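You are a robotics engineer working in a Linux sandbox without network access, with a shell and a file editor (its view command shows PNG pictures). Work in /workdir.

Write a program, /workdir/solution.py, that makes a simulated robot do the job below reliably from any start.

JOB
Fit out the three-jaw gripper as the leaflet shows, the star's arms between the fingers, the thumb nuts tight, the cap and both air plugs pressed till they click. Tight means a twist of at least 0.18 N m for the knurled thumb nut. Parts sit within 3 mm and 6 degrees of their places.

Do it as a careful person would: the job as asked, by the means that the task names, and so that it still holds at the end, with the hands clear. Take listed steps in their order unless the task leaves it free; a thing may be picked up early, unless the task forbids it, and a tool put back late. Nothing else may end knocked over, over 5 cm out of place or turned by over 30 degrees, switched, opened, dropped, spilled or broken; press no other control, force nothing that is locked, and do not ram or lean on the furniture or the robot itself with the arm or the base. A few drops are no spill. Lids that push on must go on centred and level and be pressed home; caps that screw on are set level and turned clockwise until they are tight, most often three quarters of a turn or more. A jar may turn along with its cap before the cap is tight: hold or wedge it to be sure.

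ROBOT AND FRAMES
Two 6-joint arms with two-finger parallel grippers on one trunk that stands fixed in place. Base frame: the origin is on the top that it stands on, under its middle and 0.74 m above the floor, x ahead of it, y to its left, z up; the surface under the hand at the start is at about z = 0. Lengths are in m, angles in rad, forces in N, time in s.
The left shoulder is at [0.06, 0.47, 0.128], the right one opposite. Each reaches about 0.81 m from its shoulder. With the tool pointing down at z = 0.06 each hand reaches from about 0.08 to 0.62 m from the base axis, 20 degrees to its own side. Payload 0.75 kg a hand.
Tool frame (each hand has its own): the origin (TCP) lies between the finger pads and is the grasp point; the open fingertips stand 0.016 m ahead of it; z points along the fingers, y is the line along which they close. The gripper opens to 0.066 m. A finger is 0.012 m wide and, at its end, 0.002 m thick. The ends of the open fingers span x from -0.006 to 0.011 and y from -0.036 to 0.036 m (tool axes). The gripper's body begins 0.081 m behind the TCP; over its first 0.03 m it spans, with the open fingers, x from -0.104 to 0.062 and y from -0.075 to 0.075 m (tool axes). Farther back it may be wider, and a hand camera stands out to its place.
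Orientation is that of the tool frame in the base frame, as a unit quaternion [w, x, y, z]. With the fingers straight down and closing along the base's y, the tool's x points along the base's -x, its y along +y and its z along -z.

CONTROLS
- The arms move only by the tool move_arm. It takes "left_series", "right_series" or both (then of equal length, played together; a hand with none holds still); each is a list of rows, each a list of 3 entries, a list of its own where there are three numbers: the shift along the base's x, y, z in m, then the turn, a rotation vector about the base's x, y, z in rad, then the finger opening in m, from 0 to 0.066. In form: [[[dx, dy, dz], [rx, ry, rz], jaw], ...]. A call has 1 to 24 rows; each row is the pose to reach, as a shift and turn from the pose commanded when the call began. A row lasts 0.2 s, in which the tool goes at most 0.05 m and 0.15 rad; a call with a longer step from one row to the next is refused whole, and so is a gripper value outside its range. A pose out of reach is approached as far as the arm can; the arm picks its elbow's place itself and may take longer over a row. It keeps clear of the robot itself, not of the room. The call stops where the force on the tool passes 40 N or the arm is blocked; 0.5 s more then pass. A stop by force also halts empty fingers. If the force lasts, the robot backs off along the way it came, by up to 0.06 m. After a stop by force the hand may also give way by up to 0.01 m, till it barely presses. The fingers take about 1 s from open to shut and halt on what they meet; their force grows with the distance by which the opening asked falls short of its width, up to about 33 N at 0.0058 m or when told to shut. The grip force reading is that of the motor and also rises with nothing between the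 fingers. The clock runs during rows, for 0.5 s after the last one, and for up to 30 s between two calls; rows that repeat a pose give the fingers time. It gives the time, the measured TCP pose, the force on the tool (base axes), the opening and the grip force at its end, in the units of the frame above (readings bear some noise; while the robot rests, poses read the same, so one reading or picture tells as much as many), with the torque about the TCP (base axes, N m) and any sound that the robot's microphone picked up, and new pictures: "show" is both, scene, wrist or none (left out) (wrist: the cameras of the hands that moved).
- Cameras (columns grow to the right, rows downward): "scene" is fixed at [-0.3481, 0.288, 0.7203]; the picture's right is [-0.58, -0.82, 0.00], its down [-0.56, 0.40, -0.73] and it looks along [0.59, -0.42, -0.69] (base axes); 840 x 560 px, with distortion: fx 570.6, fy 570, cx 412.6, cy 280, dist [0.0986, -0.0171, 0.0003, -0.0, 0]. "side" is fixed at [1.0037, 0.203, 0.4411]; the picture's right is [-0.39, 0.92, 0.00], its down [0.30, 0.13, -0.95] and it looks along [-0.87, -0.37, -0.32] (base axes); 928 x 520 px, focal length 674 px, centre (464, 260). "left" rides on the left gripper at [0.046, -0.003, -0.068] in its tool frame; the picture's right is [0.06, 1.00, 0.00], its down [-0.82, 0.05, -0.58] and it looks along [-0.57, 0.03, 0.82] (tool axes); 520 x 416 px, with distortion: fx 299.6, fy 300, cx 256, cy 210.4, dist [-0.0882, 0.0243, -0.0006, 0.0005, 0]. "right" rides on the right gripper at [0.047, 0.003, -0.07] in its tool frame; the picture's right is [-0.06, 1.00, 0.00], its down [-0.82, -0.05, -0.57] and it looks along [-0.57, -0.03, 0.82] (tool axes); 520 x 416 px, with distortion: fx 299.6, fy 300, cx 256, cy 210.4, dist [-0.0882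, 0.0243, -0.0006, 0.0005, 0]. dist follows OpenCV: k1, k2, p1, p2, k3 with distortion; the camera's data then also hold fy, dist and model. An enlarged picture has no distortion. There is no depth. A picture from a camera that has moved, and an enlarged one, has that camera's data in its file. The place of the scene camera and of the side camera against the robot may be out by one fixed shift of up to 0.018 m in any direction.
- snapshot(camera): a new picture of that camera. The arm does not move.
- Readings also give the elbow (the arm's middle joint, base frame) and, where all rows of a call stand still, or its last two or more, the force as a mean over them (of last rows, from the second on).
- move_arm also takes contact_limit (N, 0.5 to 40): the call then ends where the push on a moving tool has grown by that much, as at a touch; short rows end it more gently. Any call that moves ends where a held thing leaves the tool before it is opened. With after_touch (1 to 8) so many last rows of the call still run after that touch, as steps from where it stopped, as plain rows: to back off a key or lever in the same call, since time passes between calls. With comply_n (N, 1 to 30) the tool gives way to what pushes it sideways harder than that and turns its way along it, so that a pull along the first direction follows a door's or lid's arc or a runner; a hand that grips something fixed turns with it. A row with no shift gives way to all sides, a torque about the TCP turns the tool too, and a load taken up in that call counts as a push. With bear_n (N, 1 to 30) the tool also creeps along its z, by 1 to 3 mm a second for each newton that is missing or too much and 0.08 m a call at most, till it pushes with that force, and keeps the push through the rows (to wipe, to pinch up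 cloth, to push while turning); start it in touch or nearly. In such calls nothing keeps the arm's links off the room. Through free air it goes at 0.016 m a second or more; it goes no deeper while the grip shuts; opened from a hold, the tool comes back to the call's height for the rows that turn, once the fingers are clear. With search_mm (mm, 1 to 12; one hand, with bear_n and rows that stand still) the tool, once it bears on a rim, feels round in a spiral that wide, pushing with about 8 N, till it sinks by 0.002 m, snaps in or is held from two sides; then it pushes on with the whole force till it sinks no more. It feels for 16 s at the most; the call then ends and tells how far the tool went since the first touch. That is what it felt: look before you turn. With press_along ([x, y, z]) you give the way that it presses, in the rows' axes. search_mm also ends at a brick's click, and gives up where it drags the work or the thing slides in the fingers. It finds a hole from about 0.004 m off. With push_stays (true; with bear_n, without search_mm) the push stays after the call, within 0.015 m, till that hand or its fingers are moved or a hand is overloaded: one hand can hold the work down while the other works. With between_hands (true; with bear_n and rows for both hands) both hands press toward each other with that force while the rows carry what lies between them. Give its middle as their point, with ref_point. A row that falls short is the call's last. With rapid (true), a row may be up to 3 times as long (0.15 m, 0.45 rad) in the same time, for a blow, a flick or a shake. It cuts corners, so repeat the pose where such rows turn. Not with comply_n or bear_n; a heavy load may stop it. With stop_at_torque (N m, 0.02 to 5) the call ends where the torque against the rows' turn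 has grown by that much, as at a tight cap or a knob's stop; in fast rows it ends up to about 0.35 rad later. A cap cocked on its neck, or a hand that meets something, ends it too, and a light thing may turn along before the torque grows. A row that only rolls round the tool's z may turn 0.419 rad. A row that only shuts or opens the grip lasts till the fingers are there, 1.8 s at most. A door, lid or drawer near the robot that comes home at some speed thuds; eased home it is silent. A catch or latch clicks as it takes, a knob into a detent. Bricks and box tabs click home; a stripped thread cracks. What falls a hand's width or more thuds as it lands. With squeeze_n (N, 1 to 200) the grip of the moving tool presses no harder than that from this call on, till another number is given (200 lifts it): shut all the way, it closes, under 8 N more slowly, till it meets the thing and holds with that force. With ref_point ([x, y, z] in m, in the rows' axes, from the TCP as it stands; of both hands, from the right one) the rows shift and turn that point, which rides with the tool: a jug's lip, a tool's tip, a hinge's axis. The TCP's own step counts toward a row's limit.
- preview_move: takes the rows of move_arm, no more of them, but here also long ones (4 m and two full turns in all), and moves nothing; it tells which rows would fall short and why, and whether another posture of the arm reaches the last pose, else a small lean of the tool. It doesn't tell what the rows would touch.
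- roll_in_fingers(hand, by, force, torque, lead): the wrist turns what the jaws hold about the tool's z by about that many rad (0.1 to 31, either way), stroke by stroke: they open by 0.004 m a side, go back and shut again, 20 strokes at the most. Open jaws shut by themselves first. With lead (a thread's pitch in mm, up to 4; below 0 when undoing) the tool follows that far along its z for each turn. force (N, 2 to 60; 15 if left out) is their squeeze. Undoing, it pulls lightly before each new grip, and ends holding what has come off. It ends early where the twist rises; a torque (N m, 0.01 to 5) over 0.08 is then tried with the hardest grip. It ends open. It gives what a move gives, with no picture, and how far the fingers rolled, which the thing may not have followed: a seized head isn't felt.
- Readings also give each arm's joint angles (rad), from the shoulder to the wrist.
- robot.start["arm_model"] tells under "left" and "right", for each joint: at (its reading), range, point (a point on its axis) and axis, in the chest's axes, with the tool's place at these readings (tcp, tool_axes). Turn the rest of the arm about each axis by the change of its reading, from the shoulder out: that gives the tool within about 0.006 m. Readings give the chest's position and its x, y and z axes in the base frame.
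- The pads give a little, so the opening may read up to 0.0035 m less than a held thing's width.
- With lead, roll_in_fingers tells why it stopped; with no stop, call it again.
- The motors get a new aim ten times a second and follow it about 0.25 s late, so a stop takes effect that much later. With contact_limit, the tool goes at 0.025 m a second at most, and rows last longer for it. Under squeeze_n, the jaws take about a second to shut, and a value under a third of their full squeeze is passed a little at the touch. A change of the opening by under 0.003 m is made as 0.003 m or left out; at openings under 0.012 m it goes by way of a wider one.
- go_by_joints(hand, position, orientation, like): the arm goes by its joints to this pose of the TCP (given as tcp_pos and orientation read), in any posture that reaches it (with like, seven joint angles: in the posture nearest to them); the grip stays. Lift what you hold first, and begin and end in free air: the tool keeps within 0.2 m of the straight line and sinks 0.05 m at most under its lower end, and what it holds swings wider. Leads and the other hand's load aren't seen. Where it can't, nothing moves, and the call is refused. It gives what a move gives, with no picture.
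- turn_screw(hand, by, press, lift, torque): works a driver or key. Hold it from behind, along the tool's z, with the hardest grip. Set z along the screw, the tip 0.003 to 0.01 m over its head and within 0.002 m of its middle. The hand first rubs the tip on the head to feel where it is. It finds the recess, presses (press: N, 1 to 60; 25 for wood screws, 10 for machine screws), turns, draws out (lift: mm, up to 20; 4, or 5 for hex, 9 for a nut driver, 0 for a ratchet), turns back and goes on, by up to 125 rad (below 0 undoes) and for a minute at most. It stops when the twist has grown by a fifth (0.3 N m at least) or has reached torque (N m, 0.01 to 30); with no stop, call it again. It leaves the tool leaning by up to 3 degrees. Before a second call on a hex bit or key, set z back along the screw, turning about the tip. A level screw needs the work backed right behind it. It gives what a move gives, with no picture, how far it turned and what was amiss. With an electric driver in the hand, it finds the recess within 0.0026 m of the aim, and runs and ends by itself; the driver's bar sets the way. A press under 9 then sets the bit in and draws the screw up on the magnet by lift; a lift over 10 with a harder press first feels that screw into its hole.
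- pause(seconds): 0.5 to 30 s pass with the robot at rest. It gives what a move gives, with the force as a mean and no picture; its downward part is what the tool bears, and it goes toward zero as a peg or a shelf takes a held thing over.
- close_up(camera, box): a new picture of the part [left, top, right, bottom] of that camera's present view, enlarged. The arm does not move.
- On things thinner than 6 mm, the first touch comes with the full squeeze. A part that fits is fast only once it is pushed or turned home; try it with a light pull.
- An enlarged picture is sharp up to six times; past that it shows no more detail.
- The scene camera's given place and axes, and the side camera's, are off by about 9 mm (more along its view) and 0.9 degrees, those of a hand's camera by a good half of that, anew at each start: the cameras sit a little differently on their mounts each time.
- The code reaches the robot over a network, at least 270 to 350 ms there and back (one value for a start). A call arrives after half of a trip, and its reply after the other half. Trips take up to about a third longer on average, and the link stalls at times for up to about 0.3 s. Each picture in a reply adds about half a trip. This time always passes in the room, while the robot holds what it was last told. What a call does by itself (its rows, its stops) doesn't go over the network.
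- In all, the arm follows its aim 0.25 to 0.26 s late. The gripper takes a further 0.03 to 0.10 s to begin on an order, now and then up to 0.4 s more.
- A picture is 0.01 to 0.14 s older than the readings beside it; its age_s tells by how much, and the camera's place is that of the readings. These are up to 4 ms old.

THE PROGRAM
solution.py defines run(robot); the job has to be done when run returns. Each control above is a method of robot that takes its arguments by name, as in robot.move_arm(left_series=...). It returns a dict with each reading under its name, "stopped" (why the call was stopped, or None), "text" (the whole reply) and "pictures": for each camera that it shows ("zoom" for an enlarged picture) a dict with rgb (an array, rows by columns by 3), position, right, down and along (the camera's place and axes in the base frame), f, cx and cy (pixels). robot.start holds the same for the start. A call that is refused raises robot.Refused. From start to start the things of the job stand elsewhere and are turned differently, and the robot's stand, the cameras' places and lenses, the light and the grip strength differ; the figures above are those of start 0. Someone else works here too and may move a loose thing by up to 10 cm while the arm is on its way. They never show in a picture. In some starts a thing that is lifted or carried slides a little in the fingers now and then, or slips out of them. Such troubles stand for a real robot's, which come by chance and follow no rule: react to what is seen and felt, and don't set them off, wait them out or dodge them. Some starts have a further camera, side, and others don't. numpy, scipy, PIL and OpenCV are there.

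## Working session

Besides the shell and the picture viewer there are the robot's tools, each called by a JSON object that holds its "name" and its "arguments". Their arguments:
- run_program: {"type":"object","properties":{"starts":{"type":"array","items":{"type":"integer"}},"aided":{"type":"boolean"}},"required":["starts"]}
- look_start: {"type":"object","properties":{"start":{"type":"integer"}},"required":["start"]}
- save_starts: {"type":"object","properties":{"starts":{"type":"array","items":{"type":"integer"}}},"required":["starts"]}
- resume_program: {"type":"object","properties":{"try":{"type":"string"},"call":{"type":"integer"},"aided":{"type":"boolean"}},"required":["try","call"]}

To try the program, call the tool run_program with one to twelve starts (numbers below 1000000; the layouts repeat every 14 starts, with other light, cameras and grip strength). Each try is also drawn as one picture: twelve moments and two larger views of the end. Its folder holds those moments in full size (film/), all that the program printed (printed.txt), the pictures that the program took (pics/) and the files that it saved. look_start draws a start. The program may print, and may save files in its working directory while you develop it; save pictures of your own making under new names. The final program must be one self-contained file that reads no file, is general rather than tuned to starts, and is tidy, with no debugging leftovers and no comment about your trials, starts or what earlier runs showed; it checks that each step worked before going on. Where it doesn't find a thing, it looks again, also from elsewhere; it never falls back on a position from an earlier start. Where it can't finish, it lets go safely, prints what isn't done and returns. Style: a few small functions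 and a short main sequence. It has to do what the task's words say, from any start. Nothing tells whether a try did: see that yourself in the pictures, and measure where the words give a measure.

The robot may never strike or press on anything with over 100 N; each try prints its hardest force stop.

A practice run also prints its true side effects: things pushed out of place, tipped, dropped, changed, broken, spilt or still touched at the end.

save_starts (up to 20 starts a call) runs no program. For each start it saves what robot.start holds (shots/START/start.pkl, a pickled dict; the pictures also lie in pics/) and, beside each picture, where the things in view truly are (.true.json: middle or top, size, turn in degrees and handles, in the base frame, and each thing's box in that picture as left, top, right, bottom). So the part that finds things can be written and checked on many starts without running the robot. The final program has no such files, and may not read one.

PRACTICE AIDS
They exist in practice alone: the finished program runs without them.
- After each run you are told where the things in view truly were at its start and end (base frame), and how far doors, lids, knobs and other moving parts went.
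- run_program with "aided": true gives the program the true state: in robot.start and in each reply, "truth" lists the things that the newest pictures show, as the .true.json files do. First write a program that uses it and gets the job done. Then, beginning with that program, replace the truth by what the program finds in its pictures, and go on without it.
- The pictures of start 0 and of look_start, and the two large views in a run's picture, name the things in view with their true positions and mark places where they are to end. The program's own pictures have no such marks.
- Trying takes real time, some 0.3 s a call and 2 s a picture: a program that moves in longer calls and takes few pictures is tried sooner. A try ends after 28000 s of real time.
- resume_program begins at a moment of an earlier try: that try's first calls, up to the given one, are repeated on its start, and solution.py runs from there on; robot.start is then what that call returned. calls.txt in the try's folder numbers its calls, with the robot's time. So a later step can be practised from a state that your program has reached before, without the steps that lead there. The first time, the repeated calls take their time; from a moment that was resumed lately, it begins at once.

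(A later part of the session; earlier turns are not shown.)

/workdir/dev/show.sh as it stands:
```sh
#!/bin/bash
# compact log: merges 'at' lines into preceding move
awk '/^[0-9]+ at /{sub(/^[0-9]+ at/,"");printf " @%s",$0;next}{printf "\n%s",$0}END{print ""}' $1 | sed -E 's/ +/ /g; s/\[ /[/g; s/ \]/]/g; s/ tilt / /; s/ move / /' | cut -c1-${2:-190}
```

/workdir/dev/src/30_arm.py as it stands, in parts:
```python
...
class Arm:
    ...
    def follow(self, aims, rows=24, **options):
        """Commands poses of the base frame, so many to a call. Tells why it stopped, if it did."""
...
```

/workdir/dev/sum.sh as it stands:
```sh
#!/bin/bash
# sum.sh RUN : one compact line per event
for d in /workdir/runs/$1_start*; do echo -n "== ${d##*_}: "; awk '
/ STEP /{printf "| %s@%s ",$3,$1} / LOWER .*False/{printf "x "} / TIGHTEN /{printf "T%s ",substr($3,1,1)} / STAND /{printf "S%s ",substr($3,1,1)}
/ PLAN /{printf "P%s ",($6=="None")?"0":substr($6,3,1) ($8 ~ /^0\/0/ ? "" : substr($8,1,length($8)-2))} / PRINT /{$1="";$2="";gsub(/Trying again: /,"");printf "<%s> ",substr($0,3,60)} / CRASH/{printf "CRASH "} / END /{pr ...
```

{"name": "run_program", "arguments": {"starts": [48,43,45,50,51,52]}}

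```text
start 48: the program ran to its end; ended at 388 s after 192 calls; force stops 0; side effects: none; picture: runs/025_start48/film.png
truly, at the start (base frame, m): green spring middle [0.054, 0.13, 0.009], turned 72.0 degrees; pusher star middle [-0.001, -0.152, 0.006], turned 92.0 degrees; gripper finger middle [0.206, -0.155, 0.015], turned -179.0 degrees; gripper finger middle [0.237, -0.209, 0.015], turned -162.0 degrees; gripper finger middle [0.22, -0.312, 0.015], turned 162.0 degrees; red cap middle [0.325, 0.132, 0.019], turned -156.0 degrees; knurled thumb nut middle [0.287, 0.034, 0.027], turned -47.0 degrees; knurled thumb nut middle [0.274, 0.109, 0.027], turned -156.0 degrees; knurled thumb nut middle [0.251, 0.159, 0.027], turned -156.0 degrees; blue air plug middle [0.144, 0.238, 0.027], turned 173.0 degrees; blue air plug middle [0.151, 0.288, 0.027], turned 173.0 degrees; parts board middle [0.299, 0.121, 0.01], turned 114.0 degrees; plug holder middle [0.147, 0.263, 0.013], turned 83.0 degrees
truly, at the end (base frame, m): green spring middle [0.054, 0.13, 0.009], turned 72.0 degrees; pusher star middle [-0.001, -0.152, 0.006], turned 92.0 degrees; gripper finger middle [0.206, -0.155, 0.015], turned -179.0 degrees; gripper finger middle [0.237, -0.209, 0.015], turned -162.0 degrees; gripper finger middle [0.22, -0.312, 0.015], turned 162.0 degrees; red cap middle [0.325, 0.132, 0.019], turned -156.0 degrees; knurled thumb nut middle [0.287, 0.034, 0.027], turned -47.0 degrees; knurled thumb nut middle [0.274, 0.109, 0.027], turned -156.0 degrees; knurled thumb nut middle [0.251, 0.159, 0.027], turned -156.0 degrees; blue air plug middle [0.211, -0.03, 0.076], turned -160.0 degrees; blue air plug middle [0.211, 0.01, 0.076], turned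 -127.0 degrees; plug holder middle [0.148, 0.26, 0.013], turned 82.0 degrees; parts board middle [0.299, 0.121, 0.01], turned 114.0 degrees

start 43: the program ran to its end; ended at 384 s after 180 calls; force stops 0; side effects: none; picture: runs/025_start43/film.png
truly, at the start (base frame, m): green spring middle [0.26, 0.273, 0.009], turned 1.0 degrees; pusher star middle [-0.094, -0.088, 0.006], turned 104.0 degrees; gripper finger middle [0.218, -0.185, 0.015], turned 139.0 degrees; gripper finger middle [0.06, -0.207, 0.015], turned -30.0 degrees; gripper finger middle [0.114, -0.306, 0.015], turned 169.0 degrees; red cap middle [0.426, -0.002, 0.019], turned 32.0 degrees; knurled thumb nut middle [0.347, 0.05, 0.027], turned 98.0 degrees; knurled thumb nut middle [0.401, 0.057, 0.027], turned 98.0 degrees; knurled thumb nut middle [0.456, 0.065, 0.027], turned 98.0 degrees; blue air plug middle [0.107, 0.136, 0.027], turned 163.0 degrees; blue air plug middle [0.122, 0.184, 0.027], turned 163.0 degrees; parts board middle [0.405, 0.03, 0.01], turned 8.0 degrees; plug holder middle [0.115, 0.16, 0.013], turned 73.0 degrees
truly, at the end (base frame, m): green spring middle [0.26, 0.273, 0.009], turned 1.0 degrees; pusher star middle [-0.094, -0.088, 0.006], turned 104.0 degrees; gripper finger middle [0.218, -0.185, 0.015], turned 139.0 degrees; gripper finger middle [0.06, -0.207, 0.015], turned -30.0 degrees; gripper finger middle [0.114, -0.306, 0.015], turned 169.0 degrees; red cap middle [0.426, -0.002, 0.019], turned 32.0 degrees; knurled thumb nut middle [0.347, 0.05, 0.027], turned 98.0 degrees; knurled thumb nut middle [0.401, 0.057, 0.027], turned 98.0 degrees; knurled thumb nut middle [0.456, 0.065, 0.027], turned 98.0 degrees;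 blue air plug middle [0.199, -0.1, 0.076], turned 169.0 degrees; blue air plug middle [0.227, -0.071, 0.076], turned -177.0 degrees; plug holder middle [0.115, 0.159, 0.013], turned 74.0 degrees; parts board middle [0.405, 0.03, 0.01], turned 8.0 degrees

start 45: the program ran to its end; ended at 371 s after 181 calls; force stops 0; side effects: none; picture: runs/025_start45/film.png
truly, at the start (base frame, m): green spring middle [0.071, 0.285, 0.009], turned -165.0 degrees; pusher star middle [0.013, -0.252, 0.006], turned 123.0 degrees; gripper finger middle [0.056, -0.143, 0.015], turned -176.0 degrees; gripper finger middle [0.186, -0.203, 0.015], turned -167.0 degrees; gripper finger middle [0.197, -0.33, 0.015], turned -162.0 degrees; red cap middle [0.299, 0.15, 0.019], turned -171.0 degrees; knurled thumb nut middle [0.256, 0.115, 0.027], turned 174.0 degrees; knurled thumb nut middle [0.262, 0.169, 0.027], turned 174.0 degrees; knurled thumb nut middle [0.268, 0.224, 0.027], turned 174.0 degrees; blue air plug middle [0.166, 0.234, 0.027], turned -157.0 degrees; blue air plug middle [0.147, 0.28, 0.027], turned -157.0 degrees; parts board middle [0.29, 0.166, 0.01], turned 84.0 degrees; plug holder middle [0.157, 0.257, 0.013], turned 113.0 degrees
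truly, at the end (base frame, m): green spring middle [0.071, 0.285, 0.009], turned -165.0 degrees; pusher star middle [0.013, -0.252, 0.006], turned 123.0 degrees; gripper finger middle [0.056, -0.143, 0.015], turned -176.0 degrees; gripper finger middle [0.186, -0.203, 0.015], turned -167.0 degrees; gripper finger middle [0.197, -0.33, 0.015], turned -162.0 degrees; red cap middle [0.299, 0.15, 0.019], turned -171.0 degrees; knurled thumb nut middle [0.256, 0.115, 0.027], turned 174.0 degrees; knurled thumb nut middle [0.262, 0.169, 0.027], turned 174.0 degrees; knurled thumb nut middle [0.268, 0.224, 0.027], turned 174.0 degrees; blue air plug middle [0.211, 0.01, 0.076], turned -62.0 degrees; blue air plug middle [0.211, -0.03, 0.076], turned -142.0 degrees; plug holder middle [0.156, 0.259, 0.013], turned 113.0 degrees; parts board middle [0.29, 0.166, 0.01], turned 84.0 degrees

start 50: the program ran to its end; ended at 295 s after 142 calls; force stops 0; side effects: none; picture: runs/025_start50/film.png
truly, at the start (base frame, m): green spring middle [0.061, -0.117, 0.009], turned 140.0 degrees; pusher star middle [0.032, -0.212, 0.006], turned 126.0 degrees; gripper finger middle [0.252, -0.138, 0.015], turned -35.0 degrees; gripper finger middle [0.233, -0.238, 0.015], turned -144.0 degrees; gripper finger middle [0.183, -0.336, 0.015], turned -129.0 degrees; red cap middle [0.296, 0.163, 0.019], turned 159.0 degrees; knurled thumb nut middle [0.224, 0.131, 0.027], turned 159.0 degrees; knurled thumb nut middle [0.244, 0.183, 0.027], turned 159.0 degrees; knurled thumb nut middle [0.263, 0.234, 0.027], turned 159.0 degrees; blue air plug middle [0.085, 0.126, 0.027], turned 151.0 degrees; blue air plug middle [0.109, 0.17, 0.027], turned 151.0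 degrees; parts board middle [0.27, 0.173, 0.01], turned 69.0 degrees; plug holder middle [0.097, 0.148, 0.013], turned 61.0 degrees
truly, at the end (base frame, m): green spring middle [0.061, -0.117, 0.009], turned 140.0 degrees; pusher star middle [0.032, -0.212, 0.006], turned 126.0 degrees; gripper finger middle [0.252, -0.138, 0.015], turned -35.0 degrees; gripper finger middle [0.233, -0.238, 0.015], turned -144.0 degrees; gripper finger middle [0.183, -0.336, 0.015], turned -129.0 degrees; red cap middle [0.296, 0.163, 0.019], turned 159.0 degrees; knurled thumb nut middle [0.224, 0.131, 0.027], turned 159.0 degrees; knurled thumb nut middle [0.244, 0.183, 0.027], turned 159.0 degrees; knurled thumb nut middle [0.263, 0.234, 0.027], turned 159.0 degrees; blue air plug middle [0.211, -0.03, 0.076], turned -164.0 degrees; blue air plug middle [0.211, 0.01, 0.076], turned -135.0 degrees; parts board middle [0.27, 0.173, 0.01], turned 69.0 degrees; plug holder middle [0.096, 0.149, 0.013], turned 60.0 degrees

start 51: the program ran to its end; ended at 401 s after 217 calls; force stops 0; side effects: none; picture: runs/025_start51/film.png
truly, at the start (base frame, m): green spring middle [0.004, 0.124, 0.009], turned -96.0 degrees; pusher star middle [0.112, -0.282, 0.006], turned -13.0 degrees; gripper finger middle [0.278, -0.108, 0.015], turned -150.0 degrees; gripper finger middle [0.231, -0.246, 0.015], turned -148.0 degrees; gripper finger middle [0.263, -0.176, 0.015], turned 160.0 degrees; red cap middle [0.285, 0.174, 0.019], turned -153.0 degrees; knurled thumb nut middle [0.261, 0.1, 0.027], turned -153.0 degrees; knurled thumb nut middle [0.235, 0.149, 0.027], turned -153.0 degrees; knurled thumb nut middle [0.193, 0.207, 0.027], turned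 -39.0 degrees; blue air plug middle [0.035, 0.182, 0.027], turned -174.0 degrees; blue air plug middle [0.03, 0.231, 0.027], turned -174.0 degrees; parts board middle [0.26, 0.161, 0.01], turned 117.0 degrees; plug holder middle [0.032, 0.206, 0.013], turned 96.0 degrees
truly, at the end (base frame, m): green spring middle [0.004, 0.124, 0.009], turned -96.0 degrees; pusher star middle [0.112, -0.282, 0.006], turned -13.0 degrees; gripper finger middle [0.278, -0.108, 0.015], turned -150.0 degrees; gripper finger middle [0.231, -0.246, 0.015], turned -148.0 degrees; gripper finger middle [0.263, -0.176, 0.015], turned 160.0 degrees; red cap middle [0.285, 0.174, 0.019], turned -153.0 degrees; knurled thumb nut middle [0.261, 0.1, 0.027], turned -153.0 degrees; knurled thumb nut middle [0.235, 0.149, 0.027], turned -153.0 degrees; knurled thumb nut middle [0.193, 0.207, 0.027], turned -39.0 degrees; blue air plug middle [0.211, -0.03, 0.076], turned -125.0 degrees; blue air plug middle [0.211, 0.01, 0.076], turned -68.0 degrees; parts board middle [0.26, 0.161, 0.01], turned 117.0 degrees; plug holder middle [0.033, 0.207, 0.013], turned 96.0 degrees

start 52: the program ran to its end; ended at 345 s after 178 calls; force stops 0; side effects: none; picture: runs/025_start52/film.png
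truly, at the start (base frame, m): green spring middle [-0.003, 0.105, 0.009], turned -102.0 degrees; pusher star middle [0.014, -0.301, 0.006], turned -24.0 degrees; gripper finger middle [0.21, -0.186, 0.015], turned -155.0 degrees; gripper finger middle [0.158, -0.276, 0.015], turned -180.0 degrees; gripper finger middle [0.247, -0.359, 0.015], turned -132.0 degrees; red cap middle [0.204, 0.129, 0.019], turned -176.0 degrees; knurled thumb nut middle [0.152, 0.071, 0.027], turned -176.0 degrees; knurled thumb nut middle [0.13, 0.131, 0.027], turned 160.0 degrees; knurled thumb nut middle [0.145, 0.18, 0.027], turned -176.0 degrees; blue air plug middle [0.067, 0.132, 0.027], turned 171.0 degrees; blue air plug middle [0.074, 0.181, 0.027], turned 171.0 degrees; parts board middle [0.176, 0.127, 0.01], turned 94.0 degrees; plug holder middle [0.07, 0.157, 0.013], turned 81.0 degrees
truly, at the end (base frame, m): green spring middle [-0.003, 0.105, 0.009], turned -102.0 degrees; pusher star middle [0.014, -0.301, 0.006], turned -24.0 degrees; gripper finger middle [0.21, -0.186, 0.015], turned -155.0 degrees; gripper finger middle [0.158, -0.276, 0.015], turned -180.0 degrees; gripper finger middle [0.247, -0.359, 0.015], turned -132.0 degrees; red cap middle [0.204, 0.129, 0.019], turned -176.0 degrees; knurled thumb nut middle [0.152, 0.071, 0.027], turned -176.0 degrees; knurled thumb nut middle [0.13, 0.131, 0.027], turned 160.0 degrees; knurled thumb nut middle [0.145, 0.18, 0.027], turned -176.0 degrees; blue air plug middle [0.211, -0.08, 0.076], turned -155.0 degrees; blue air plug middle [0.211, -0.04, 0.076], turned -114.0 degrees; parts board middle [0.176, 0.127, 0.01], turned 94.0 degrees; plug holder middle [0.071, 0.158, 0.013], turned 81.0 degrees
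```

```bash
cd /workdir; dev/sum.sh 025 | cut -c1-600; dev/show.sh runs/025_start51/out.txt 170 | sed -n '/STEP plug/,$p' | grep -A75 "PLAN plug" | head -130
```

```text
== start43: | plug@35 Pl10/10 <skip in-grip press> <press 39 True [-0.8 4. 22.3]> | plug@109 Pl10/10 <skip in-grip press> <press 39 True [ 0.5 -1.4 23.5]> END 180 442
== start45: | plug@35 Pl <skip in-grip press> <press 39 True [-0.9 -3.6 25.9]> | plug@112 Pl <skip in-grip press> <press 39 True [-1.3 3.3 25.4]> END 181 433
== start48: | plug@35 Pl <press 33 False [ 0. 3.5 32.9]> <press 39 True [-2.4 -3.5 22.9]> | plug@129 Pl <press 33 False [-2.2 5. 33.6]> <press 39 True [ 1.5 -0.7 23.1]> END 192 438
== start50: | plug@35 Pl <press 33 True [-3. 6.5 23.2]> | plug@100 Pl <press 33 True [ 0.9 0.6 26.4]> END 142 364
== start51: | plug@35 Pl <skip in-grip press> <press 39 True [-1.5 -2.4 25.2]> | plug@117 Pl x x <skip in-grip press> <press 39 True [ 0.3 0.3 23.3]> END 217 461
== start52: | plug@37 Pl10/10 x <press 33 True [-0.7 4.8 23.6]> | plug@118 Pl <press 33 True [-0.9 4.8 30.7]> END 178 414
52 PLAN plug cpu 5 ('left', 'tilt 0/0', 'from', '[-101.2 192.1 10.3] lean 0 yaw -95', 'to', '[76. -20. 58.8] lean 0 yaw -45')
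53 . l 24 t161 [-101.5 190.7 184.7] [-0.1 0.6] F [-1.5 -3.8 4.4] tz0.03 w4 gap 30.9 
54 . l 5 t163 [-101.4 189.5 103.3] [-0.1 0.1] F [-0.8 0.2 3.9] tz-0.04 w4 gap 30.9 
55 RECOG plug [-99. 192. 32.] [-102.5 189.2 11.] lean 0 yaw -95 [0.61, 0.6, 0.61, 0.61, 0.49, 0.49, 0.08, 0.48, 0.49, 0.09, 0.24, 0.68, 0.65, 0.6, 0.61] (array([-1.3, -2.
56 . l 3 t168 [-101.7 185.8 72.4] [-0.2 0.1] F [0.5 0.1 3.8] tz-0.04 w4 gap 30.9 
57 . l 4 t169 [-103. 185.9 52.] [0.1 -0.] F [0.3 -0.9 4.2] tz0.02 w3 gap 30.9 
58 . l 1 t170 [-103.4 185.8 49.7] [0.1 -0.] F [0.1 -1.4 3.2] tz-0.01 w3 gap 30.9 
59 . l 1 t172 [-103. 186.7 48.4] [0.1 0.2] F [-0.1 3.4 2.7] tz0.07 w3 gap 14.3 
60 . l 7 t174 [-104.4 185.9 87.2] [0.3 0.1] F [1.2 -1.9 -5.9] tz0.00 w3 gap 14.3 
61 inspect 0.4 [2.2 -0.7 38.3] [-0.2 -0.9 0.9] [0.1 -0. -0.]
62 . l 24 t180 [10.3 55.6 192.1] [-1.5 0.9] F [-2.5 9.9 -3.8] tz-0.01 w-9 gap 14.3 
63 . l 18 t185 [77.5 -21. 132.4] [-0.8 2.5] F [3.5 -12.2 2.9] tz0.00 w-25 gap 14.3 
64 . l 2 t186 [78. -21.6 128.5] [-0.3 1.1] F [6. -17.4 2.1] tz-0.02 w-25 gap 14.3 
65 inspect 0.4 [2.1 -0.7 38.1] [-0.2 0. -0.3] [-0.1 -0.6 0.]
66 trim [0.65] [1.1 0.5 0.4] [-0.2 -0.1 0.1]
67 . l 1 t188 [79.3 -21. 124.1] [-0.1 0.8] F [5.2 -16. 1.2] tz-0.09 w-25 gap 14.3 @ [1.2 0.5 27.2] [0.2 -0.3 0.2]
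68 . l 1 t189 [79.3 -21.4 120.7] [-0.2 0.7] F [4.6 -14.4 3.1] tz0.00 w-25 gap 14.3 @ [1.2 0. 23.8] [0. -0.3 0.2]
69 . l 1 t190 [79.1 -21.2 118.] [-0.2 0.7] F [5. -14.9 2.2] tz0.02 w-25 gap 14.3 @ [1. 0.2 21.1] [0. -0.3 0.2]
70 . l 1 t191 [78.8 -21.3 115.8] [-0.2 0.5] F [4.9 -13.9 1.7] tz-0.02 w-25 gap 14.3 @ [0.6 -0. 18.9] [-0.2 -0.2 0.3]
71 . l 1 t192 [77.6 -21.3 115.1] [-0.6 0.5] F [4.3 -13.8 1.6] tz-0.01 w-25 gap 14.3 @ [-0.8 0. 18.3] [-0.1 0.2 -0.2]
72 . l 1 t193 [77.6 -21.1 114.6] [-0.5 0.5] F [3.9 -14.5 0.8] tz0.02 w-25 gap 14.3 @ [-0.7 0.2 17.8] [-0.2 0.1 -0.2]
73 . l 1 t194 [77.6 -21. 114.7] [-0.5 0.5] F [4.6 -13.6 0.6] tz0.00 w-25 gap 14.3 @ [-0.7 0.3 17.9] [-0.2 0.1 -0.2]
74 . l 1 t196 [77.9 -21.8 118.9] [-0.4 0.3] F [-2.7 6.4 -3.9] tz-0.02 w-25 gap 14.3 @ [-0.4 -0.6 22.1] [-0.3 -0. 0.2]
75 . l 1 t196 [78.1 -22.2 119.2] [-0.5 0.2] F [1.5 -5.4 1.] tz0.00 w-25 gap 14.3 @ [-0.2 -1.1 22.4] [-0.4 0. 0.2]
76 . l 1 t198 [79. -22.1 117.9] [-0.4 0.2] F [-1.5 3.1 -1.7] tz0.02 w-25 gap 14.3 @ [0.7 -1. 21.1] [-0.5 -0.1 0.2]
77 . l 1 t198 [79. -21.9 117.9] [-0.2 0.2] F [3.5 -8. 3.4] tz0.01 w-25 gap 14.3 @ [0.8 -0.8 21.] [-0.4 -0.2 0.2]
78 . l 1 t200 [78.9 -21.2 117.1] [-0.3 0.3] F [-1. 2. -1.1] tz0.01 w-25 gap 14.3 @ [0.7 -0.1 20.2] [-0.4 -0.1 0.2]
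79 . l 1 t200 [78.9 -21.1 117.] [-0.3 0.3] F [1. -4.3 1.1] tz0.00 w-25 gap 14.3 @ [0.7 0. 20.1] [-0.4 -0.1 -0.2]
80 . l 1 t202 [78.9 -21. 116.8] [-0.3 0.3] F [1.4 -4.5 1.8] tz0.01 w-25 gap 14.3 @ [0.7 0.1 19.9] [-0.4 -0.1 -0.2]
81 . l 1 t203 [78.2 -19.9 117.1] [-0.6 0.8] F [-4. 10.8 -3.3] tz0.02 w-25 gap 14.3 @ [-0.2 1.6 20.3] [0.1 0.2 -0.2]
82 . l 1 t204 [78.3 -20. 118.4] [-0.6 0.6] F [-3.8 12.5 -3.9] tz0.01 w-25 gap 14.3 @ [-0.1 1.4 21.6] [-0. 0.1 0.2]
83 . l 1 t205 [78.3 -20.2 118.5] [-0.5 0.6] F [-2.4 8.7 -1.2] tz-0.05 w-25 gap 14.3 @ [0. 1.1 21.7] [-0.1 0. 0.2]
84 . l 1 t206 [78.4 -21.5 115.5] [-0.6 0.6] F [-1.6 8. 0.1] tz0.00 w-25 gap 14.3 @ [0. -0.1 18.7] [-0. 0.1 0.1]
85 . l 1 t207 [78.2 -22.4 114.7] [-0.1 0.4] F [0.4 0.1 2.5] tz-0.03 w-25 gap 14.3 @ [0.1 -1.2 17.8] [-0.2 -0.3 -0.1]
86 . l 1 t208 [77.7 -22. 112.1] [-0.3 0.6] F [0.8 -2.3 3.5] tz0.01 w-25 gap 14.3 @ [-0.5 -0.7 15.3] [-0. -0.1 -0.1]
87 . l 1 t209 [78.2 -22. 110.9] [-0.2 0.6] F [-0.2 -1.9 4.6] tz-0.01 w-25 gap 14.3 @ [0.1 -0.7 14.1] [-0.1 -0.2 0.]
88 . l 1 t210 [78. -22.1 108.3] [-0.2 0.6] F [1. -1.1 3.9] tz0.02 w-25 gap 14.3 @ [-0.1 -0.7 11.5] [-0.1 -0.2 0.]
89 . l 1 t211 [78. -22.1 105.2] [-0.2 0.6] F [0.2 -1.4 2.3] tz-0.01 w-25 gap 14.3 @ [-0.1 -0.7 8.4] [-0.1 -0.2 -0.]
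90 . l 1 t212 [78. -21.5 100.2] [-0.4 0.7] F [-3.2 9.9 -1.3] tz0.07 w-25 gap 14.3 @ [-0.2 -0.1 3.4] [0. -0. -0.]
91 . l 1 t213 [78.2 -22. 98.3] [-0.5 0.6] F [0.8 -2.5 6.7] tz0.01 w-25 gap 14.3 @ [-0.1 -0.6 1.5] [-0.1 0. -0.]
92 . l 1 t214 [78.2 -22.1 98.1] [-0.5 0.5] F [2.5 -6.1 15.] tz-0.03 w-25 gap 14.3 @ [-0.1 -0.8 1.3] [-0.2 0.1 -0.2]
92 LOWER plug True
92 PRINT skip in-grip press
93 . l 1 t215 [78.6 -21.9 99.4] [-0.6 0.9] F [-3.8 13.4 -1.7] tz0.00 w-25 gap 14.3 
94 . l 1 t216 [78.3 -21.8 99.7] [-0.8 1.] F [-4.3 12.8 -1.6] tz0.01 w-25 gap 32.2 
95 . l 8 t218 [78.1 -24. 144.8] [-0.8 0.4] F [-1.2 4. -4.9] tz-0.02 w-25 gap 32.2 
96 SIGHT plug 0.62 0.9 [0.3 -0. 0.8] [-0.1 -0.4 -0.]
97 . l 24 t225 [97.9 158.3 222.6] [-3. 0.9] F [3.9 -9.5 3.5] tz0.00 w-19 gap 32.2 
98 . l 19 t230 [126.9 380.1 223.3] [-1. 0.3] F [5.2 -2.2 1.1] tz0.00 w2 gap 32.2 
100 . r 24 t235 [85.6 -72.1 222.5] [-1.3 0.2] F [-3.7 -8.6 -5.] tz-0.06 w-1 gap 37.1 
101 . r 11 t238 [77.8 -16.6 151.3] [-0.3 -0.4] F [1.6 1.6 3.8] tz-0.01 w-5 gap 37.1 
102 . r 0 t240 [77.7 -16.8 148.] [-0.3 -0.9] F [-0.9 -2.8 0.7] tz-0.01 w-4 gap 37.1 
103 trim [0.58] [-1.1 0.8 0.3] [0.1 -0.1 -0.1]
104 . r 1 t242 [76.1 -16.6 146.4] [-0.3 -0.7] F [-1.5 -0.7 1.8] tz0.00 w-5 gap 0.0 
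105 . r 1 t243 [76.3 -16.6 135.8] [-0.2 -0.5] F [0. 3. 3.7] tz0.02 w-5 gap 0.0 
106 . r 4 t244 [76.8 -15.5 118.4] [0. 0.1] F [-0.1 2.3 4.8] tz0.00 w-5 gap 0.0 
107 . r 2 t246 [76.9 -16.3 110.7] [0.2 0.3] F [-0.6 -1.7 2.6] tz-0.01 w-5 gap 0.0 
108 . r 1 t247 [77. -16.3 110.6] [0.2 0.3] F [-0.7 1. 7.] tz0.01 w-5 gap 0.0 
109 . r 1 t248 [77.2 -15.9 110.6] [0.4 0.4] F [0.8 2.8 12.] tz0.04 w-5 gap 0.0 
110 . r 1 t249 [77.3 -15.8 110.5] [0.3 0.5] F [0.9 3.4 17.2] tz-0.02 w-5 gap 0.0 
111 . r 1 t250 [77.4 -15.8 110.5] [0.4 0.7] F [1.2 1.2 17.8] tz0.00 w-5 gap 0.0 
112 . r 1 t251 [77.4 -15.7 110.5] [0.5 1.] F [1.2 0.8 20.3] tz-0.03 w-5 gap 0.0 
113 . r 1 t252 [77.7 -15.6 110.6] [0.6 1.2] F [-0.2 -0.4 22.3] tz0.00 w-5 gap 0.0 
114 . r 1 t253 [77.1 -15.9 109.6] [0.6 1.4] F [-1.5 -2.4 25.2] tz0.05 w-5 gap 0.0 heard: snap
114 PRINT press 39 True [-1.5 -2.4 25.2]
115 . r 1 t254 [76.8 -16.4 109.6] [0.2 0.8] F [-3.8 -6.7 2.4] tz-0.01 w-5 gap 0.0 
116 . r 1 t255 [80.1 -18.1 109.5] [0.5 0.4] F [-2. -8.6 2.] tz0.02 w-5 gap 17.8 
117 . r 8 t258 [79.1 -17. 149.2] [0.1 0.] F [-0.4 -0.3 -4.6] tz-0.02 w-5 gap 17.9 
117 STEP plug [76. 20. 59.] wall 286 cpu 32
118 . r 24 t266 [110.4 -215.1 225.1] [-1.5 1.7] F [4.2 7.1 3.4] tz0.01 w3 gap 17.9 
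119 . r 11 t269 [132.8 -355.5 224.7] [-0.9 -0.3] F [5.7 2.7 3.3] tz0.01 w-1 gap 17.9 
121 PLAN plug cpu 3 ('left', 'tilt 0/0', 'from', '[-106.5 240.6 10.6] lean 0 yaw -105', 'to', '[76. 20. 58.8] lean 0 yaw -0')
122 . l 24 t276 [-107. 238.9 180.2] [-0.2 -0.3] F [-0.5 1. 3.5] tz0.03 w12 gap 32.2 
123 . l 5 t278 [-106. 237.3 103.4] [-0.1 0.3] F [0.3 -0.2 3.2] tz-0.04 w12 gap 32.2 
124 RECOG plug [-105. 241. 33.] [-108.3 239.3 11.6] lean 0 yaw -105 [0.61, 0.61, 0.64, 0.65, 0.47, 0.47, 0.13, 0.47, 0.47, 0.13, 0.63, 0.25, 0.66, 0.61, 0.64] (array([-1.
125 . l 3 t282 [-110.5 235.6 72.6] [0.2 -0.] F [1.8 1.1 4.5] tz0.01 w11 gap 32.2 
126 . l 4 t284 [-109. 236.8 53.9] [-0. -0.2] F [-1.2 -0.7 4.2] tz0.02 w12 gap 32.2 
127 . l 1 t285 [-108.9 235.7 50.4] [-0.1 -0.3] F [-0.9 0. 5.3] tz-0.04 w11 gap 32.2 
128 . l 1 t286 [-108.9 236. 50.1] [-0. -0.2] F [0.8 0.5 7.2] tz0.01 w11 gap 14.2 
129 . l 7 t288 [-109. 236.2 88.] [-0.1 0.] F [-0.4 -1.1 -6.] tz0.00 w11 gap 14.2 
130 inspect 0.43 [3.5 -0.5 39.7] [0.1 -0.3 1.2] [-0.1 -0.1 -0.]
131 . l 24 t295 [-11. 125.1 192.3] [-1.7 0.6] F [-1.3 6.7 -3.1] tz0.02 w-23 gap 14.2 
132 . l 22 t300 [78.7 21.9 150.7] [-0. 0.2] F [-0.6 -2.2 3.6] tz-0.05 w-68 gap 14.2 
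133 . l 1 t301 [79.8 19.4 136.4] [0.1 0.2] F [0.5 -0.8 3.9] tz0.01 w-68 gap 14.2 
134 inspect 0.4 [3.5 -0.5 39.7] [-0. 0.1 -0.] [-0.1 -0.1 -0.]
135 trim [0.62] [0.3 0.5 -0.4] [0. -0.1 -0.1]
136 . l 1 t303 [80.4 21. 125.7] [0.2 0.1] F [1.6 -3.4 3.1] tz-0.01 w-68 gap 14.2 @ [1. 0.6 27.2] [0.3 -0.1 -0.]
137 . l 1 t304 [80.6 20.5 122.8] [0.3 0.] F [1.3 -2.6 3.1] tz-0.04 w-68 gap 14.2 @ [1.3 0. 24.3] [0.2 -0.2 0.1]
138 . l 1 t305 [80.1 20.5 120.8] [0.3 0.] F [0.8 -1.2 3.3] tz-0.05 w-68 gap 14.2 @ [0.8 0. 22.3] [0.2 -0.2 0.2]
139 . l 1 t306 [78.1 21. 114.3] [-0.2 -0.1] F [2.7 -4.6 2.7] tz0.02 w-68 gap 14.2 @ [-1.5 0.4 15.8] [0.1 0.3 0.2]
140 . l 1 t307 [78.1 21.3 113.5] [-0.3 -0.1] F [-0.7 -2. 4.8] tz0.02 w-68 gap 14.2 @ [-1.6 0.8 15.1] [0.1 0.4 0.2]
141 . l 1 t308 [78.4 20.9 113.6] [-0.1 -0.6] F [2. -6.1 13.3] tz-0.02 w-68 gap 14.2 @ [-1.2 0.1 15.1] [-0.3 0.2 -0.3]
141 LOWER plug False
142 . l 1 t309 [79.1 21. 116.2] [0.3 -0.3] F [-3.9 8.5 -3.] tz0.01 w-68 gap 14.2 
143 . l 3 t311 [80.3 18.9 133.6] [0.3 -0.2] F [0.3 0.4 -4.1] tz-0.02 w-68 gap 14.2 
144 inspect 0.41 [3.6 -0.3 39.6] [0.1 0.2 -0.1] [-0.4 0.2 -0.]
145 trim [0.62] [-0.2 -0.3 1.2] [-0.1 -0.1 0.]
146 . l 1 t313 [79.8 18.2 132.5] [0.2 -0.6] F [3.9 -13.1 1.8] tz-0.02 w-68 gap 14.2 @ [0.3 -2.4 34.1] [0. 0.1 -0.1]
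147 . l 1 t314 [79.7 19.8 126.1] [0.1 -0.5] F [3.6 -12.7 1.] tz0.00 w-68 gap 14.2 @ [0.1 -0.8 27.7] [0.1 0.2 -0.1]
148 . l 1 t315 [80.5 20.7 121.4] [0.4 -0.8] F [5.1 -12.6 0.8] tz0.00 w-68 gap 14.2 @ [1.1 -0.1 23.] [-0.1 -0.1 -0.1]
149 . l 1 t316 [80.1 21.1 119.6] [0.4 -0.8] F [4.3 -11.3 0.] tz-0.01 w-68 gap 14.2 @ [0.7 0.3 21.2] [-0.1 -0.1 -0.1]
150 . l 1 t317 [80. 20.4 118.9] [0.5 -1.] F [3.1 -5. -0.2] tz-0.01 w-68 gap 14.2 @ [0.7 -0.6 20.5] [-0.4 -0.2 0.]
151 . l 1 t318 [79.9 20.5 119.1] [0.5 -1.] F [4. -9.7 0.4] tz-0.02 w-68 gap 14.2 @ [0.6 -0.5 20.7] [-0.4 -0.2 0.3]
152 . l 1 t319 [78.9 21.5 119.2] [0.3 -0.8] F [1.2 -2.9 -2.5] tz0.01 w-68 gap 14.2 @ [-0.5 0.7 20.8] [-0.1 0. -0.2]
153 . l 1 t320 [78.9 21.5 119.3] [0.3 -0.8] F [-0.7 -0.1 -3.1] tz-0.05 w-68 gap 14.2 @ [-0.5 0.7 20.9] [-0.1 0. -0.2]
154 . l 1 t321 [78.9 21.4 119.6] [0.3 -0.8] F [0. 0. -2.3] tz0.01 w-68 gap 14.2 @ [-0.5 0.6 21.2] [-0.1 0. -0.2]
155 . l 1 t322 [79.6 20.2 122.6] [0.4 -0.9] F [-1.8 7.8 -2.5] tz0.03 w-68 gap 14.2 @ [0.2 -0.7 24.1] [-0.2 -0.1 0.4]
156 . l 1 t323 [79.6 20. 122.8] [0.4 -1.] F [0.7 1.4 0.5] tz-0.03 w-68 gap 14.2 @ [0.2 -1. 24.4] [-0.4 -0.1 0.4]
157 . l 1 t324 [79.5 20. 120.6] [0.5 -1.1] F [0. 0.4 -0.1] tz0.05 w-68 gap 14.2 @ [0.2 -1. 22.2] [-0.5 -0.2 -0.1]
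158 . l 1 t325 [79.5 20.2 119.8] [0.5 -1.1] F [1.3 -3.7 3.2] tz0.01 w-68 gap 14.2 @ [0.2 -0.8 21.4] [-0.5 -0.2 -0.1]
159 . l 1 t326 [79.2 20.3 119.2] [0.4 -1.1] F [0.9 -0.3 0.8] tz0.03 w-68 gap 14.2 @ [-0.2 -0.7 20.8] [-0.5 -0.1 -0.1]
160 . l 1 t327 [79.5 20.6 119.] [0.5 -1.] F [-1.9 5.6 -0.4] tz-0.01 w-68 gap 14.2 @ [0.2 -0.3 20.6] [-0.3 -0.2 -0.2]
161 . l 1 t328 [79.4 21.4 117.1] [0.4 -0.8] F [0.7 -1.5 4.3] tz-0.04 w-68 gap 14.2 @ [0. 0.6 18.7] [-0.1 -0.1 -0.2]
162 . l 1 t330 [78.8 21.6 114.9] [0.1 -0.5] F [-4.1 10.8 -2.7] tz-0.03 w-68 gap 14.2 @ [-0.8 1. 16.5] [0.1 0.2 0.]
163 . l 1 t330 [79.7 21.8 115.1] [0.3 -0.4] F [-3.9 10. -1.9] tz-0.02 w-68 gap 14.2 @ [0.3 1.2 16.7] [0.2 -0. 0.]
164 . l 1 t332 [79.5 21. 114.3] [0.3 -0.3] F [-3.2 10.1 -1.5] tz-0.03 w-68 gap 14.2 @ [0.1 0.5 15.9] [0.3 -0. 0.]
165 . l 1 t332 [79.9 20. 114.4] [0.3 -0.7] F [-0.1 4.1 1.7] tz0.02 w-68 gap 14.2 @ [0.5 -0.7 16.] [-0. 0. 0.]
166 . l 1 t334 [80. 19.9 114.2] [0.3 -0.7] F [-0.5 3.4 7.5] tz-0.02 w-68 gap 14.2 @ [0.5 -0.8 15.8] [-0. 0. 0.]
167 . l 1 t335 [79.9 20.2 113.7] [0.4 -0.7] F [1.3 -3.1 15.5] tz-0.04 w-68 gap 14.2 @ [0.5 -0.5 15.3] [-0. -0.1 0.]
167 LOWER plug False
168 . l 1 t336 [79.6 21. 113.8] [0.3 -0.5] F [-2.8 9.2 -1.9] tz-0.03 w-68 gap 14.2 
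169 . l 4 t337 [79.6 19.9 130.1] [0.1 -0.3] F [0.3 -1.4 -5.7] tz0.00 w-68 gap 14.2 
170 inspect 0.43 [3.7 -0.3 39.7] [0. 0. 0.1] [-0.1 0.1 -0.]
171 trim [0.61] [0.2 -0.2 -0.] [-0.1 -0.2 0.]
172 . l 1 t340 [80.2 18.5 129.3] [0.5 -1.] F [4.9 -13.3 0.7] tz0.00 w-68 gap 14.2 @ [0.9 -2.4 30.9] [-0.2 -0. 0.1]
173 . l 1 t340 [79.5 20.6 124.] [0.5 -1.] F [4.2 -12.4 0.7] tz0.00 w-68 gap 14.2 @ [0.1 -0.3 25.6] [-0.2 -0. 0.1]
174 . l 1 t342 [79.8 20.1 124.1] [0.5 -1.2] F [3.9 -9.6 0.8] tz-0.04 w-68 gap 14.2 @ [0.4 -1. 25.7] [-0.4 -0. 0.1]
175 . l 1 t342 [79.8 20.2 124.2] [0.5 -1.2] F [2.7 -8.6 0.7] tz0.00 w-68 gap 14.2 @ [0.4 -0.9 25.8] [-0.4 -0. 0.1]
176 . l 1 t344 [79.4 20.9 123.8] [0.5 -1.] F [-1.1 3.2 -2.1] tz0.00 w-68 gap 14.2 @ [0. -0. 25.4] [-0.2 -0. -0.1]
177 . l 1 t345 [79.8 20.8 121.8] [0.6 -1.2] F [1. -2. -0.4] tz0.03 w-68 gap 14.2 @ [0.5 -0.3 23.3] [-0.4 -0.2 -0.]
```

```bash
cd /workdir
cp -r dev/src dev/src_v6; dev/show.sh runs/022_start48/out.txt 200 | sed -n '/STEP cap/,/STEP finger/p' | head -60; echo; dev/show.sh runs/022_start47/out.txt 200 | sed -n '/PLAN spring/,/STEP star/p' | head -24;
```

```text
159 STEP cap [0. 0. 112.] wall 671 cpu 64
160 . r 24 t365 [70.2 -164. 223.7] [-1.2 3.9] F [4.8 8. 1.9] tz0.01 w-6 gap 31.0 
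161 . r 15 t369 [130.6 -360.4 221.8] [-1.4 -0.2] F [6.8 3.1 2.6] tz-0.03 w2 gap 31.0 
163 PLAN cap cpu 4 ('left', 'tilt 0/0', 'from', '[188.5 142.1 5.8] lean 0 yaw -90', 'to', '[0. 0. 112.4] lean 0 yaw -75')
164 . l 24 t375 [180.8 167. 232.9] [-0.8 -0.5] F [-6.5 8.2 -5.5] tz0.01 w34 gap 33.8 
165 . l 13 t379 [188.6 138.7 79.4] [-0.1 0.3] F [0.9 -2. 3.6] tz-0.01 w39 gap 33.8 
166 RECOG cap [190. 142. 13.] [185. 144.1 10.3] lean 0 yaw -90 [0.7, 0.71, 0.7, 0.71, 0.58, 0.58, 0.16, 0.58, 0.58, 0.17, 0.46, 0.37, 0.47, 0.7, 0.7] (array([-3.5, 1.9, 4.5]), array([0., 0., -0.]))
167 . l 2 t383 [185.9 141.6 53.5] [-0.1 0.1] F [0.9 -2. 3.] tz-0.01 w39 gap 33.8 
168 . l 4 t385 [185. 140.4 33.7] [-0. -0.2] F [2.2 -1.6 2.8] tz-0.04 w38 gap 33.8 
169 . l 1 t386 [185.1 140.4 33.] [-0.1 -0.3] F [1.8 -1.2 14.2] tz-0.11 w39 gap 33.8 
169 PRINT Trying again: the fingers met something beside the cap.
170 . l 1 t387 [184.1 141.6 33.2] [-0.3 0.1] F [-1. 3. -1.1] tz0.01 w38 gap 33.8 
171 . l 1 t389 [183.3 142. 33.2] [-0.3 0.4] F [2.3 -0.5 1.9] tz0.04 w38 gap 51.5 
172 . l 8 t391 [183.1 141.5 77.6] [-0.5 0.8] F [-0.9 -0.4 -5.2] tz-0.02 w38 gap 51.7 
173 . l 24 t397 [27.8 18.8 210.7] [-0.4 0.3] F [-2. 12.9 -6.4] tz-0.02 w5 gap 65.8 
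174 . l 3 t398 [19.5 11.1 208.5] [-0.2 0.9] F [-2. 13.8 -4.9] tz-0.03 w3 gap 65.8 
175 . l 0 t400 [19.4 10.6 206.4] [-0.2 1.3] F [-0.4 -0.5 2.6] tz0.00 w3 gap 65.8 
176 trim [0.66] [0.9 1.1 -0.1] [-0.2 0.2 -0.1]
177 SIGHT cap 0.05 0.0 [-3.6 4. 1.2] [-1.5 0. 0.]
178 . l 24 t407 [-9.3 124.6 304.1] [-3.1 0.7] F [2. -11.9 5.7] tz0.03 w4 gap 65.8 
179 . l 11 t410 [-39.2 245.3 310.2] [-0.3 0.9] F [2.1 -6.3 5.3] tz-0.03 w0 gap 65.8 
180 SCAN ['finger', 'finger', 'nut', 'finger', 'nut', 'plug', 'plug', 'nut']
181 . l 13 t414 [66.9 300. 310.9] [-0.5 0.5] F [-4. 4.3 -6.5] tz-0.02 w1 gap 65.8 
183 RECOG cap [186. 144. 18.] [189. 142. 5.7] lean 0 yaw 0 [0.67, 0.67, 0.67, 0.67, 0.62, 0.62, 0.29, 0.62, 0.62, 0.49, 0.2, 0.15, 0.29] 
183 SCAN ['finger', 'finger', 'nut', 'finger', 'nut', 'plug', 'plug', 'nut', 'cap']
185 PLAN cap cpu 3 ('left', 'tilt 0/0', 'from', '[189. 142. 5.7] lean 0 yaw 90', 'to', '[0. 0. 112.4] lean 0 yaw -75')
186 . l 24 t427 [147.2 200.9 308.5] [-1.6 -1.7] F [-5.7 6.9 -7.3] tz-0.05 w-89 gap 33.8 
187 . l 24 t433 [190.1 145.6 144.5] [-0.6 0.9] F [3.9 -5.1 3.7] tz-0.05 w-141 gap 33.8 
188 . l 4 t435 [188.8 145.9 80.2] [-0. 0.2] F [2.1 -1.8 4.1] tz0.03 w-141 gap 33.8 
189 RECOG cap [190. 142. 13.] [184.9 146.9 10.2] lean 0 yaw 90 [0.68, 0.68, 0.69, 0.68, 0.58, 0.58, 0.15, 0.58, 0.59, 0.15, 0.45, 0.43, 0.44, 0.68, 0.68] (array([-4. , 4.9, 4.5]), array([0., 0., -0.])
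190 . l 2 t439 [184.8 150.1 52.4] [-0. 0.1] F [1.9 -2.2 3.7] tz0.00 w-141 gap 33.8 
191 . l 4 t441 [185. 149.3 34.1] [-0. -0.1] F [1. -1.5 3.9] tz0.00 w-141 gap 33.8 
192 . l 1 t442 [185. 149.7 33.2] [-0. -0.1] F [2.9 -2.7 15.7] tz-0.08 w-141 gap 34.0 
192 PRINT Trying again: the fingers met something beside the cap.
193 . l 1 t443 [183.7 151.2 33.2] [-0.3 0.3] F [-2.4 0.4 0.7] tz0.01 w-141 gap 33.8 
194 . l 1 t445 [182.9 152.6 33.5] [-0.7 0.5] F [-3. 3. 0.4] tz0.02 w-141 gap 51.7 
195 . l 8 t447 [185.2 153.3 78.5] [-0.3 0.7] F [-0.1 1.5 -5.7] tz0.09 w-141 gap 51.7 
196 . l 24 t453 [96. 79.8 217.9] [-2.2 -2.2] F [-4.7 10.2 -5.9] tz0.01 w-65 gap 65.8 
197 . l 19 t458 [18.4 11.9 208.5] [-0.2 0.9] F [-2.9 13. -6.2] tz-0.01 w3 gap 65.8 
198 . l 0 t459 [18.5 11.5 206.2] [-0.3 1.1] F [0.9 -0.7 2.] tz0.02 w3 gap 65.8 
199 trim [0.65] [1.2 1.3 -0.3] [-0.1 0.1 -0.]
200 SIGHT cap 0.06 0.0 [-3.5 4. 1.1] [-2.2 -0.6 -0.]
201 . l 24 t466 [-16. 152.1 306.] [-2.9 0.8] F [2.8 -9.6 5.6] tz-0.03 w4 gap 65.8 
202 . l 9 t469 [-39.3 245.1 309.7] [-0.2 0.8] F [1.8 -7.3 5.5] tz-0.06 w1 gap 65.8 
203 SCAN ['finger', 'finger', 'nut', 'finger', 'nut', 'plug', 'plug', 'nut']
204 . l 13 t473 [66.8 300.3 311.1] [-0.4 0.5] F [-3.6 3.3 -5.5] tz0.01 w0 gap 65.8 
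206 RECOG cap [187. 145. 18.] [189.9 142.5 5.7] lean 0 yaw 0 [0.66, 0.66, 0.66, 0.66, 0.62, 0.63, 0.3, 0.62, 0.63, 0.47, 0.18, 0.27, 0.26] 
206 SCAN ['finger', 'finger', 'nut', 'finger', 'nut', 'plug', 'plug', 'nut', 'cap']
208 PLAN cap cpu 3 ('left', 'tilt 0/0', 'from', '[189.9 142.5 5.7] lean 0 yaw 0', 'to', '[0. 0. 112.4] lean 0 yaw -75')
209 . l 24 t487 [184.8 155. 306.6] [-0.7 0.2] F [-7.1 9.5 -7.6] tz-0.04 w-46 gap 33.8 
210 . l 17 t491 [192.8 143. 79.6] [-0.2 0.3] F [1.2 -2.1 2.8] tz-0.01 w-50 gap 33.8 
211 RECOG cap [191. 143. 13.] [187.3 145.3 10.6] lean 0 yaw -0 [0.61, 0.61, 0.61, 0.61, 0.57, 0.56, 0.08, 0.57, 0.56, 0.1, 0.39, 0.35, 0.29, 0.61, 0.61] (array([-2.6, 2.7, 4.9]), array([0., 0., -0.]))
212 . l 2 t496 [191.1 144.7 52.6] [-0.2 0.2] F [2. -1.1 3.4] tz-0.01 w-51 gap 33.8 
213 . l 4 t498 [190.1 145.3 34.8] [0.1 -0.1] F [1.3 -1.4 3.4] tz0.04 w-51 gap 33.8 
214 . l 1 t499 [190.3 145.4 33.] [0.1 -0.1] F [0. -1.9 12.8] tz-0.04 w-51 gap 33.8 
215 . l 1 t500 [189.4 146.7 33.] [-0.1 0.1] F [-1. 1.5 1.1] tz0.04 w-51 gap 33.8 
216 . l 1 t501 [189.3 147.4 33.3] [-0.4 0.3] F [-2.4 3. -0.1] tz-0.02 w-50 gap 16.8 
217 . l 7 t504 [190.1 147.5 72.3] [-0.3 0.6] F [-0.8 1.9 -5.4] tz-0.03 w-51 gap 16.8 
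218 inspect 0.7 [2.5 -0. 22.8] [0.6 2.2 0.] [-0.3 0.3 0.]
219 . l 24 t510 [16.5 6.5 186.1] [-0.7 0.3] F [-2.7 12.2 -4.3] tz0.02 w-7 gap 16.8 

64 PLAN spring cpu 3 ('left', 'tilt 0/0', 'from', '[-168.2 179.5 2.] lean 0 yaw -90', 'to', '[0. 0. 82.4] lean 0 yaw -90')
65 . l 24 t197 [-168.6 176.5 188.6] [0.1 1.] F [-1.9 -5.7 3.9] tz0.00 w-9 gap 35.0 
66 . l 7 t199 [-169. 176.1 79.3] [-0.1 -0.1] F [-0.9 -0.4 4.7] tz0.03 w-9 gap 35.0 
67 RECOG spring [-166. 180. 11.] [-170. 175.4 2.3] lean 0 yaw -90 [0.6, 0.61, 0.55, 0.55, 0.24, 0.27, 0.17, 0.19, 0.23, 0.19, 0.31, 0.43, 0.43, 0.6, 0.42] (array([-1.7, -4.1, 0.3]), array([-0., 0., 0.
68 . l 3 t203 [-169.8 172.3 46.5] [-0.1 0.1] F [-0.4 -1.2 4.4] tz0.03 w-10 gap 35.0 
69 . l 4 t204 [-170.1 171.6 28.2] [-0.1 -0.] F [-0.7 -2.1 3.9] tz0.02 w-9 gap 35.0 
70 . l 1 t205 [-170. 172. 24.7] [-0.1 -0.] F [-1.4 -1.2 4.5] tz0.03 w-9 gap 35.0 
71 . l 1 t206 [-169.2 172.2 22.1] [0.1 0.4] F [0.2 0.6 2.7] tz-0.01 w-10 gap 35.0 
72 . l 1 t208 [-169.2 172.5 21.8] [0.1 0.4] F [0.1 0.4 3.1] tz0.01 w-10 gap 0.0 
72 PRINT Trying again: the fingers did not close well on the spring.
73 . l 1 t209 [-169.7 172.6 21.7] [0.4 0.2] F [1. -1.1 3.1] tz0.06 w-10 gap 18.0 
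74 . l 8 t212 [-169.3 173. 65.6] [0.2 0.2] F [-1.3 1. -6.6] tz-0.03 w-10 gap 18.0 
75 . l 24 t218 [-40.2 61.1 212.7] [0.2 1.2] F [-3.1 9.5 -4.4] tz0.01 w-0 gap 66.0 
76 . l 8 t220 [16.2 10.7 208.6] [-0.2 1.] F [-4.5 12.1 -6.9] tz-0.03 w1 gap 66.0 
77 . l 0 t221 [16.3 10.4 207.1] [-0.2 1.1] F [0. -0.6 3.4] tz-0.02 w1 gap 66.0 
78 trim [0.71] [-0.8 0.7 -0.1] [-0.3 0.1 0.]
79 SIGHT spring 0.03 0.0 [2.4 -0.1 0.2] [-0.4 -0.3 0.]
80 . l 24 t228 [-48.3 125.9 296.7] [-0.4 3.] F [3.3 -8.6 7.] tz0.00 w-0 gap 66.0 
81 . l 8 t231 [-88.8 199.1 298.8] [-0.1 0.9] F [2.1 -6. 5.1] tz0.00 w-1 gap 66.0 
83 RECOG spring [-205. 113. 18.] [-206.5 110. 1.3] lean 0 yaw 0 [0.6, 0.57, 0.57, 0.55, 0.22, 0.21, 0.27, 0.24, 0.24, 0.3, 0.42, 0.41, 0.42] 
83 SCAN ['star', 'finger', 'finger', 'finger', 'cap', 'plug', 'nut', 'plug', 'nut', 'nut', 'spring']
84 . l 10 t236 [16.4 253.5 302.2] [-0.7 0.7] F [1.2 -2.3 2.6] tz0.03 w-1 gap 66.0 
85 SCAN ['star', 'finger', 'finger', 'finger', 'cap', 'plug', 'nut', 'plug', 'nut', 'nut', 'spring']
86 . l 12 t240 [-70.9 300.7 303.3] [-0.1 0.2] F [3.3 -4.2 5.] tz0.00 w-1 gap 66.0 
```

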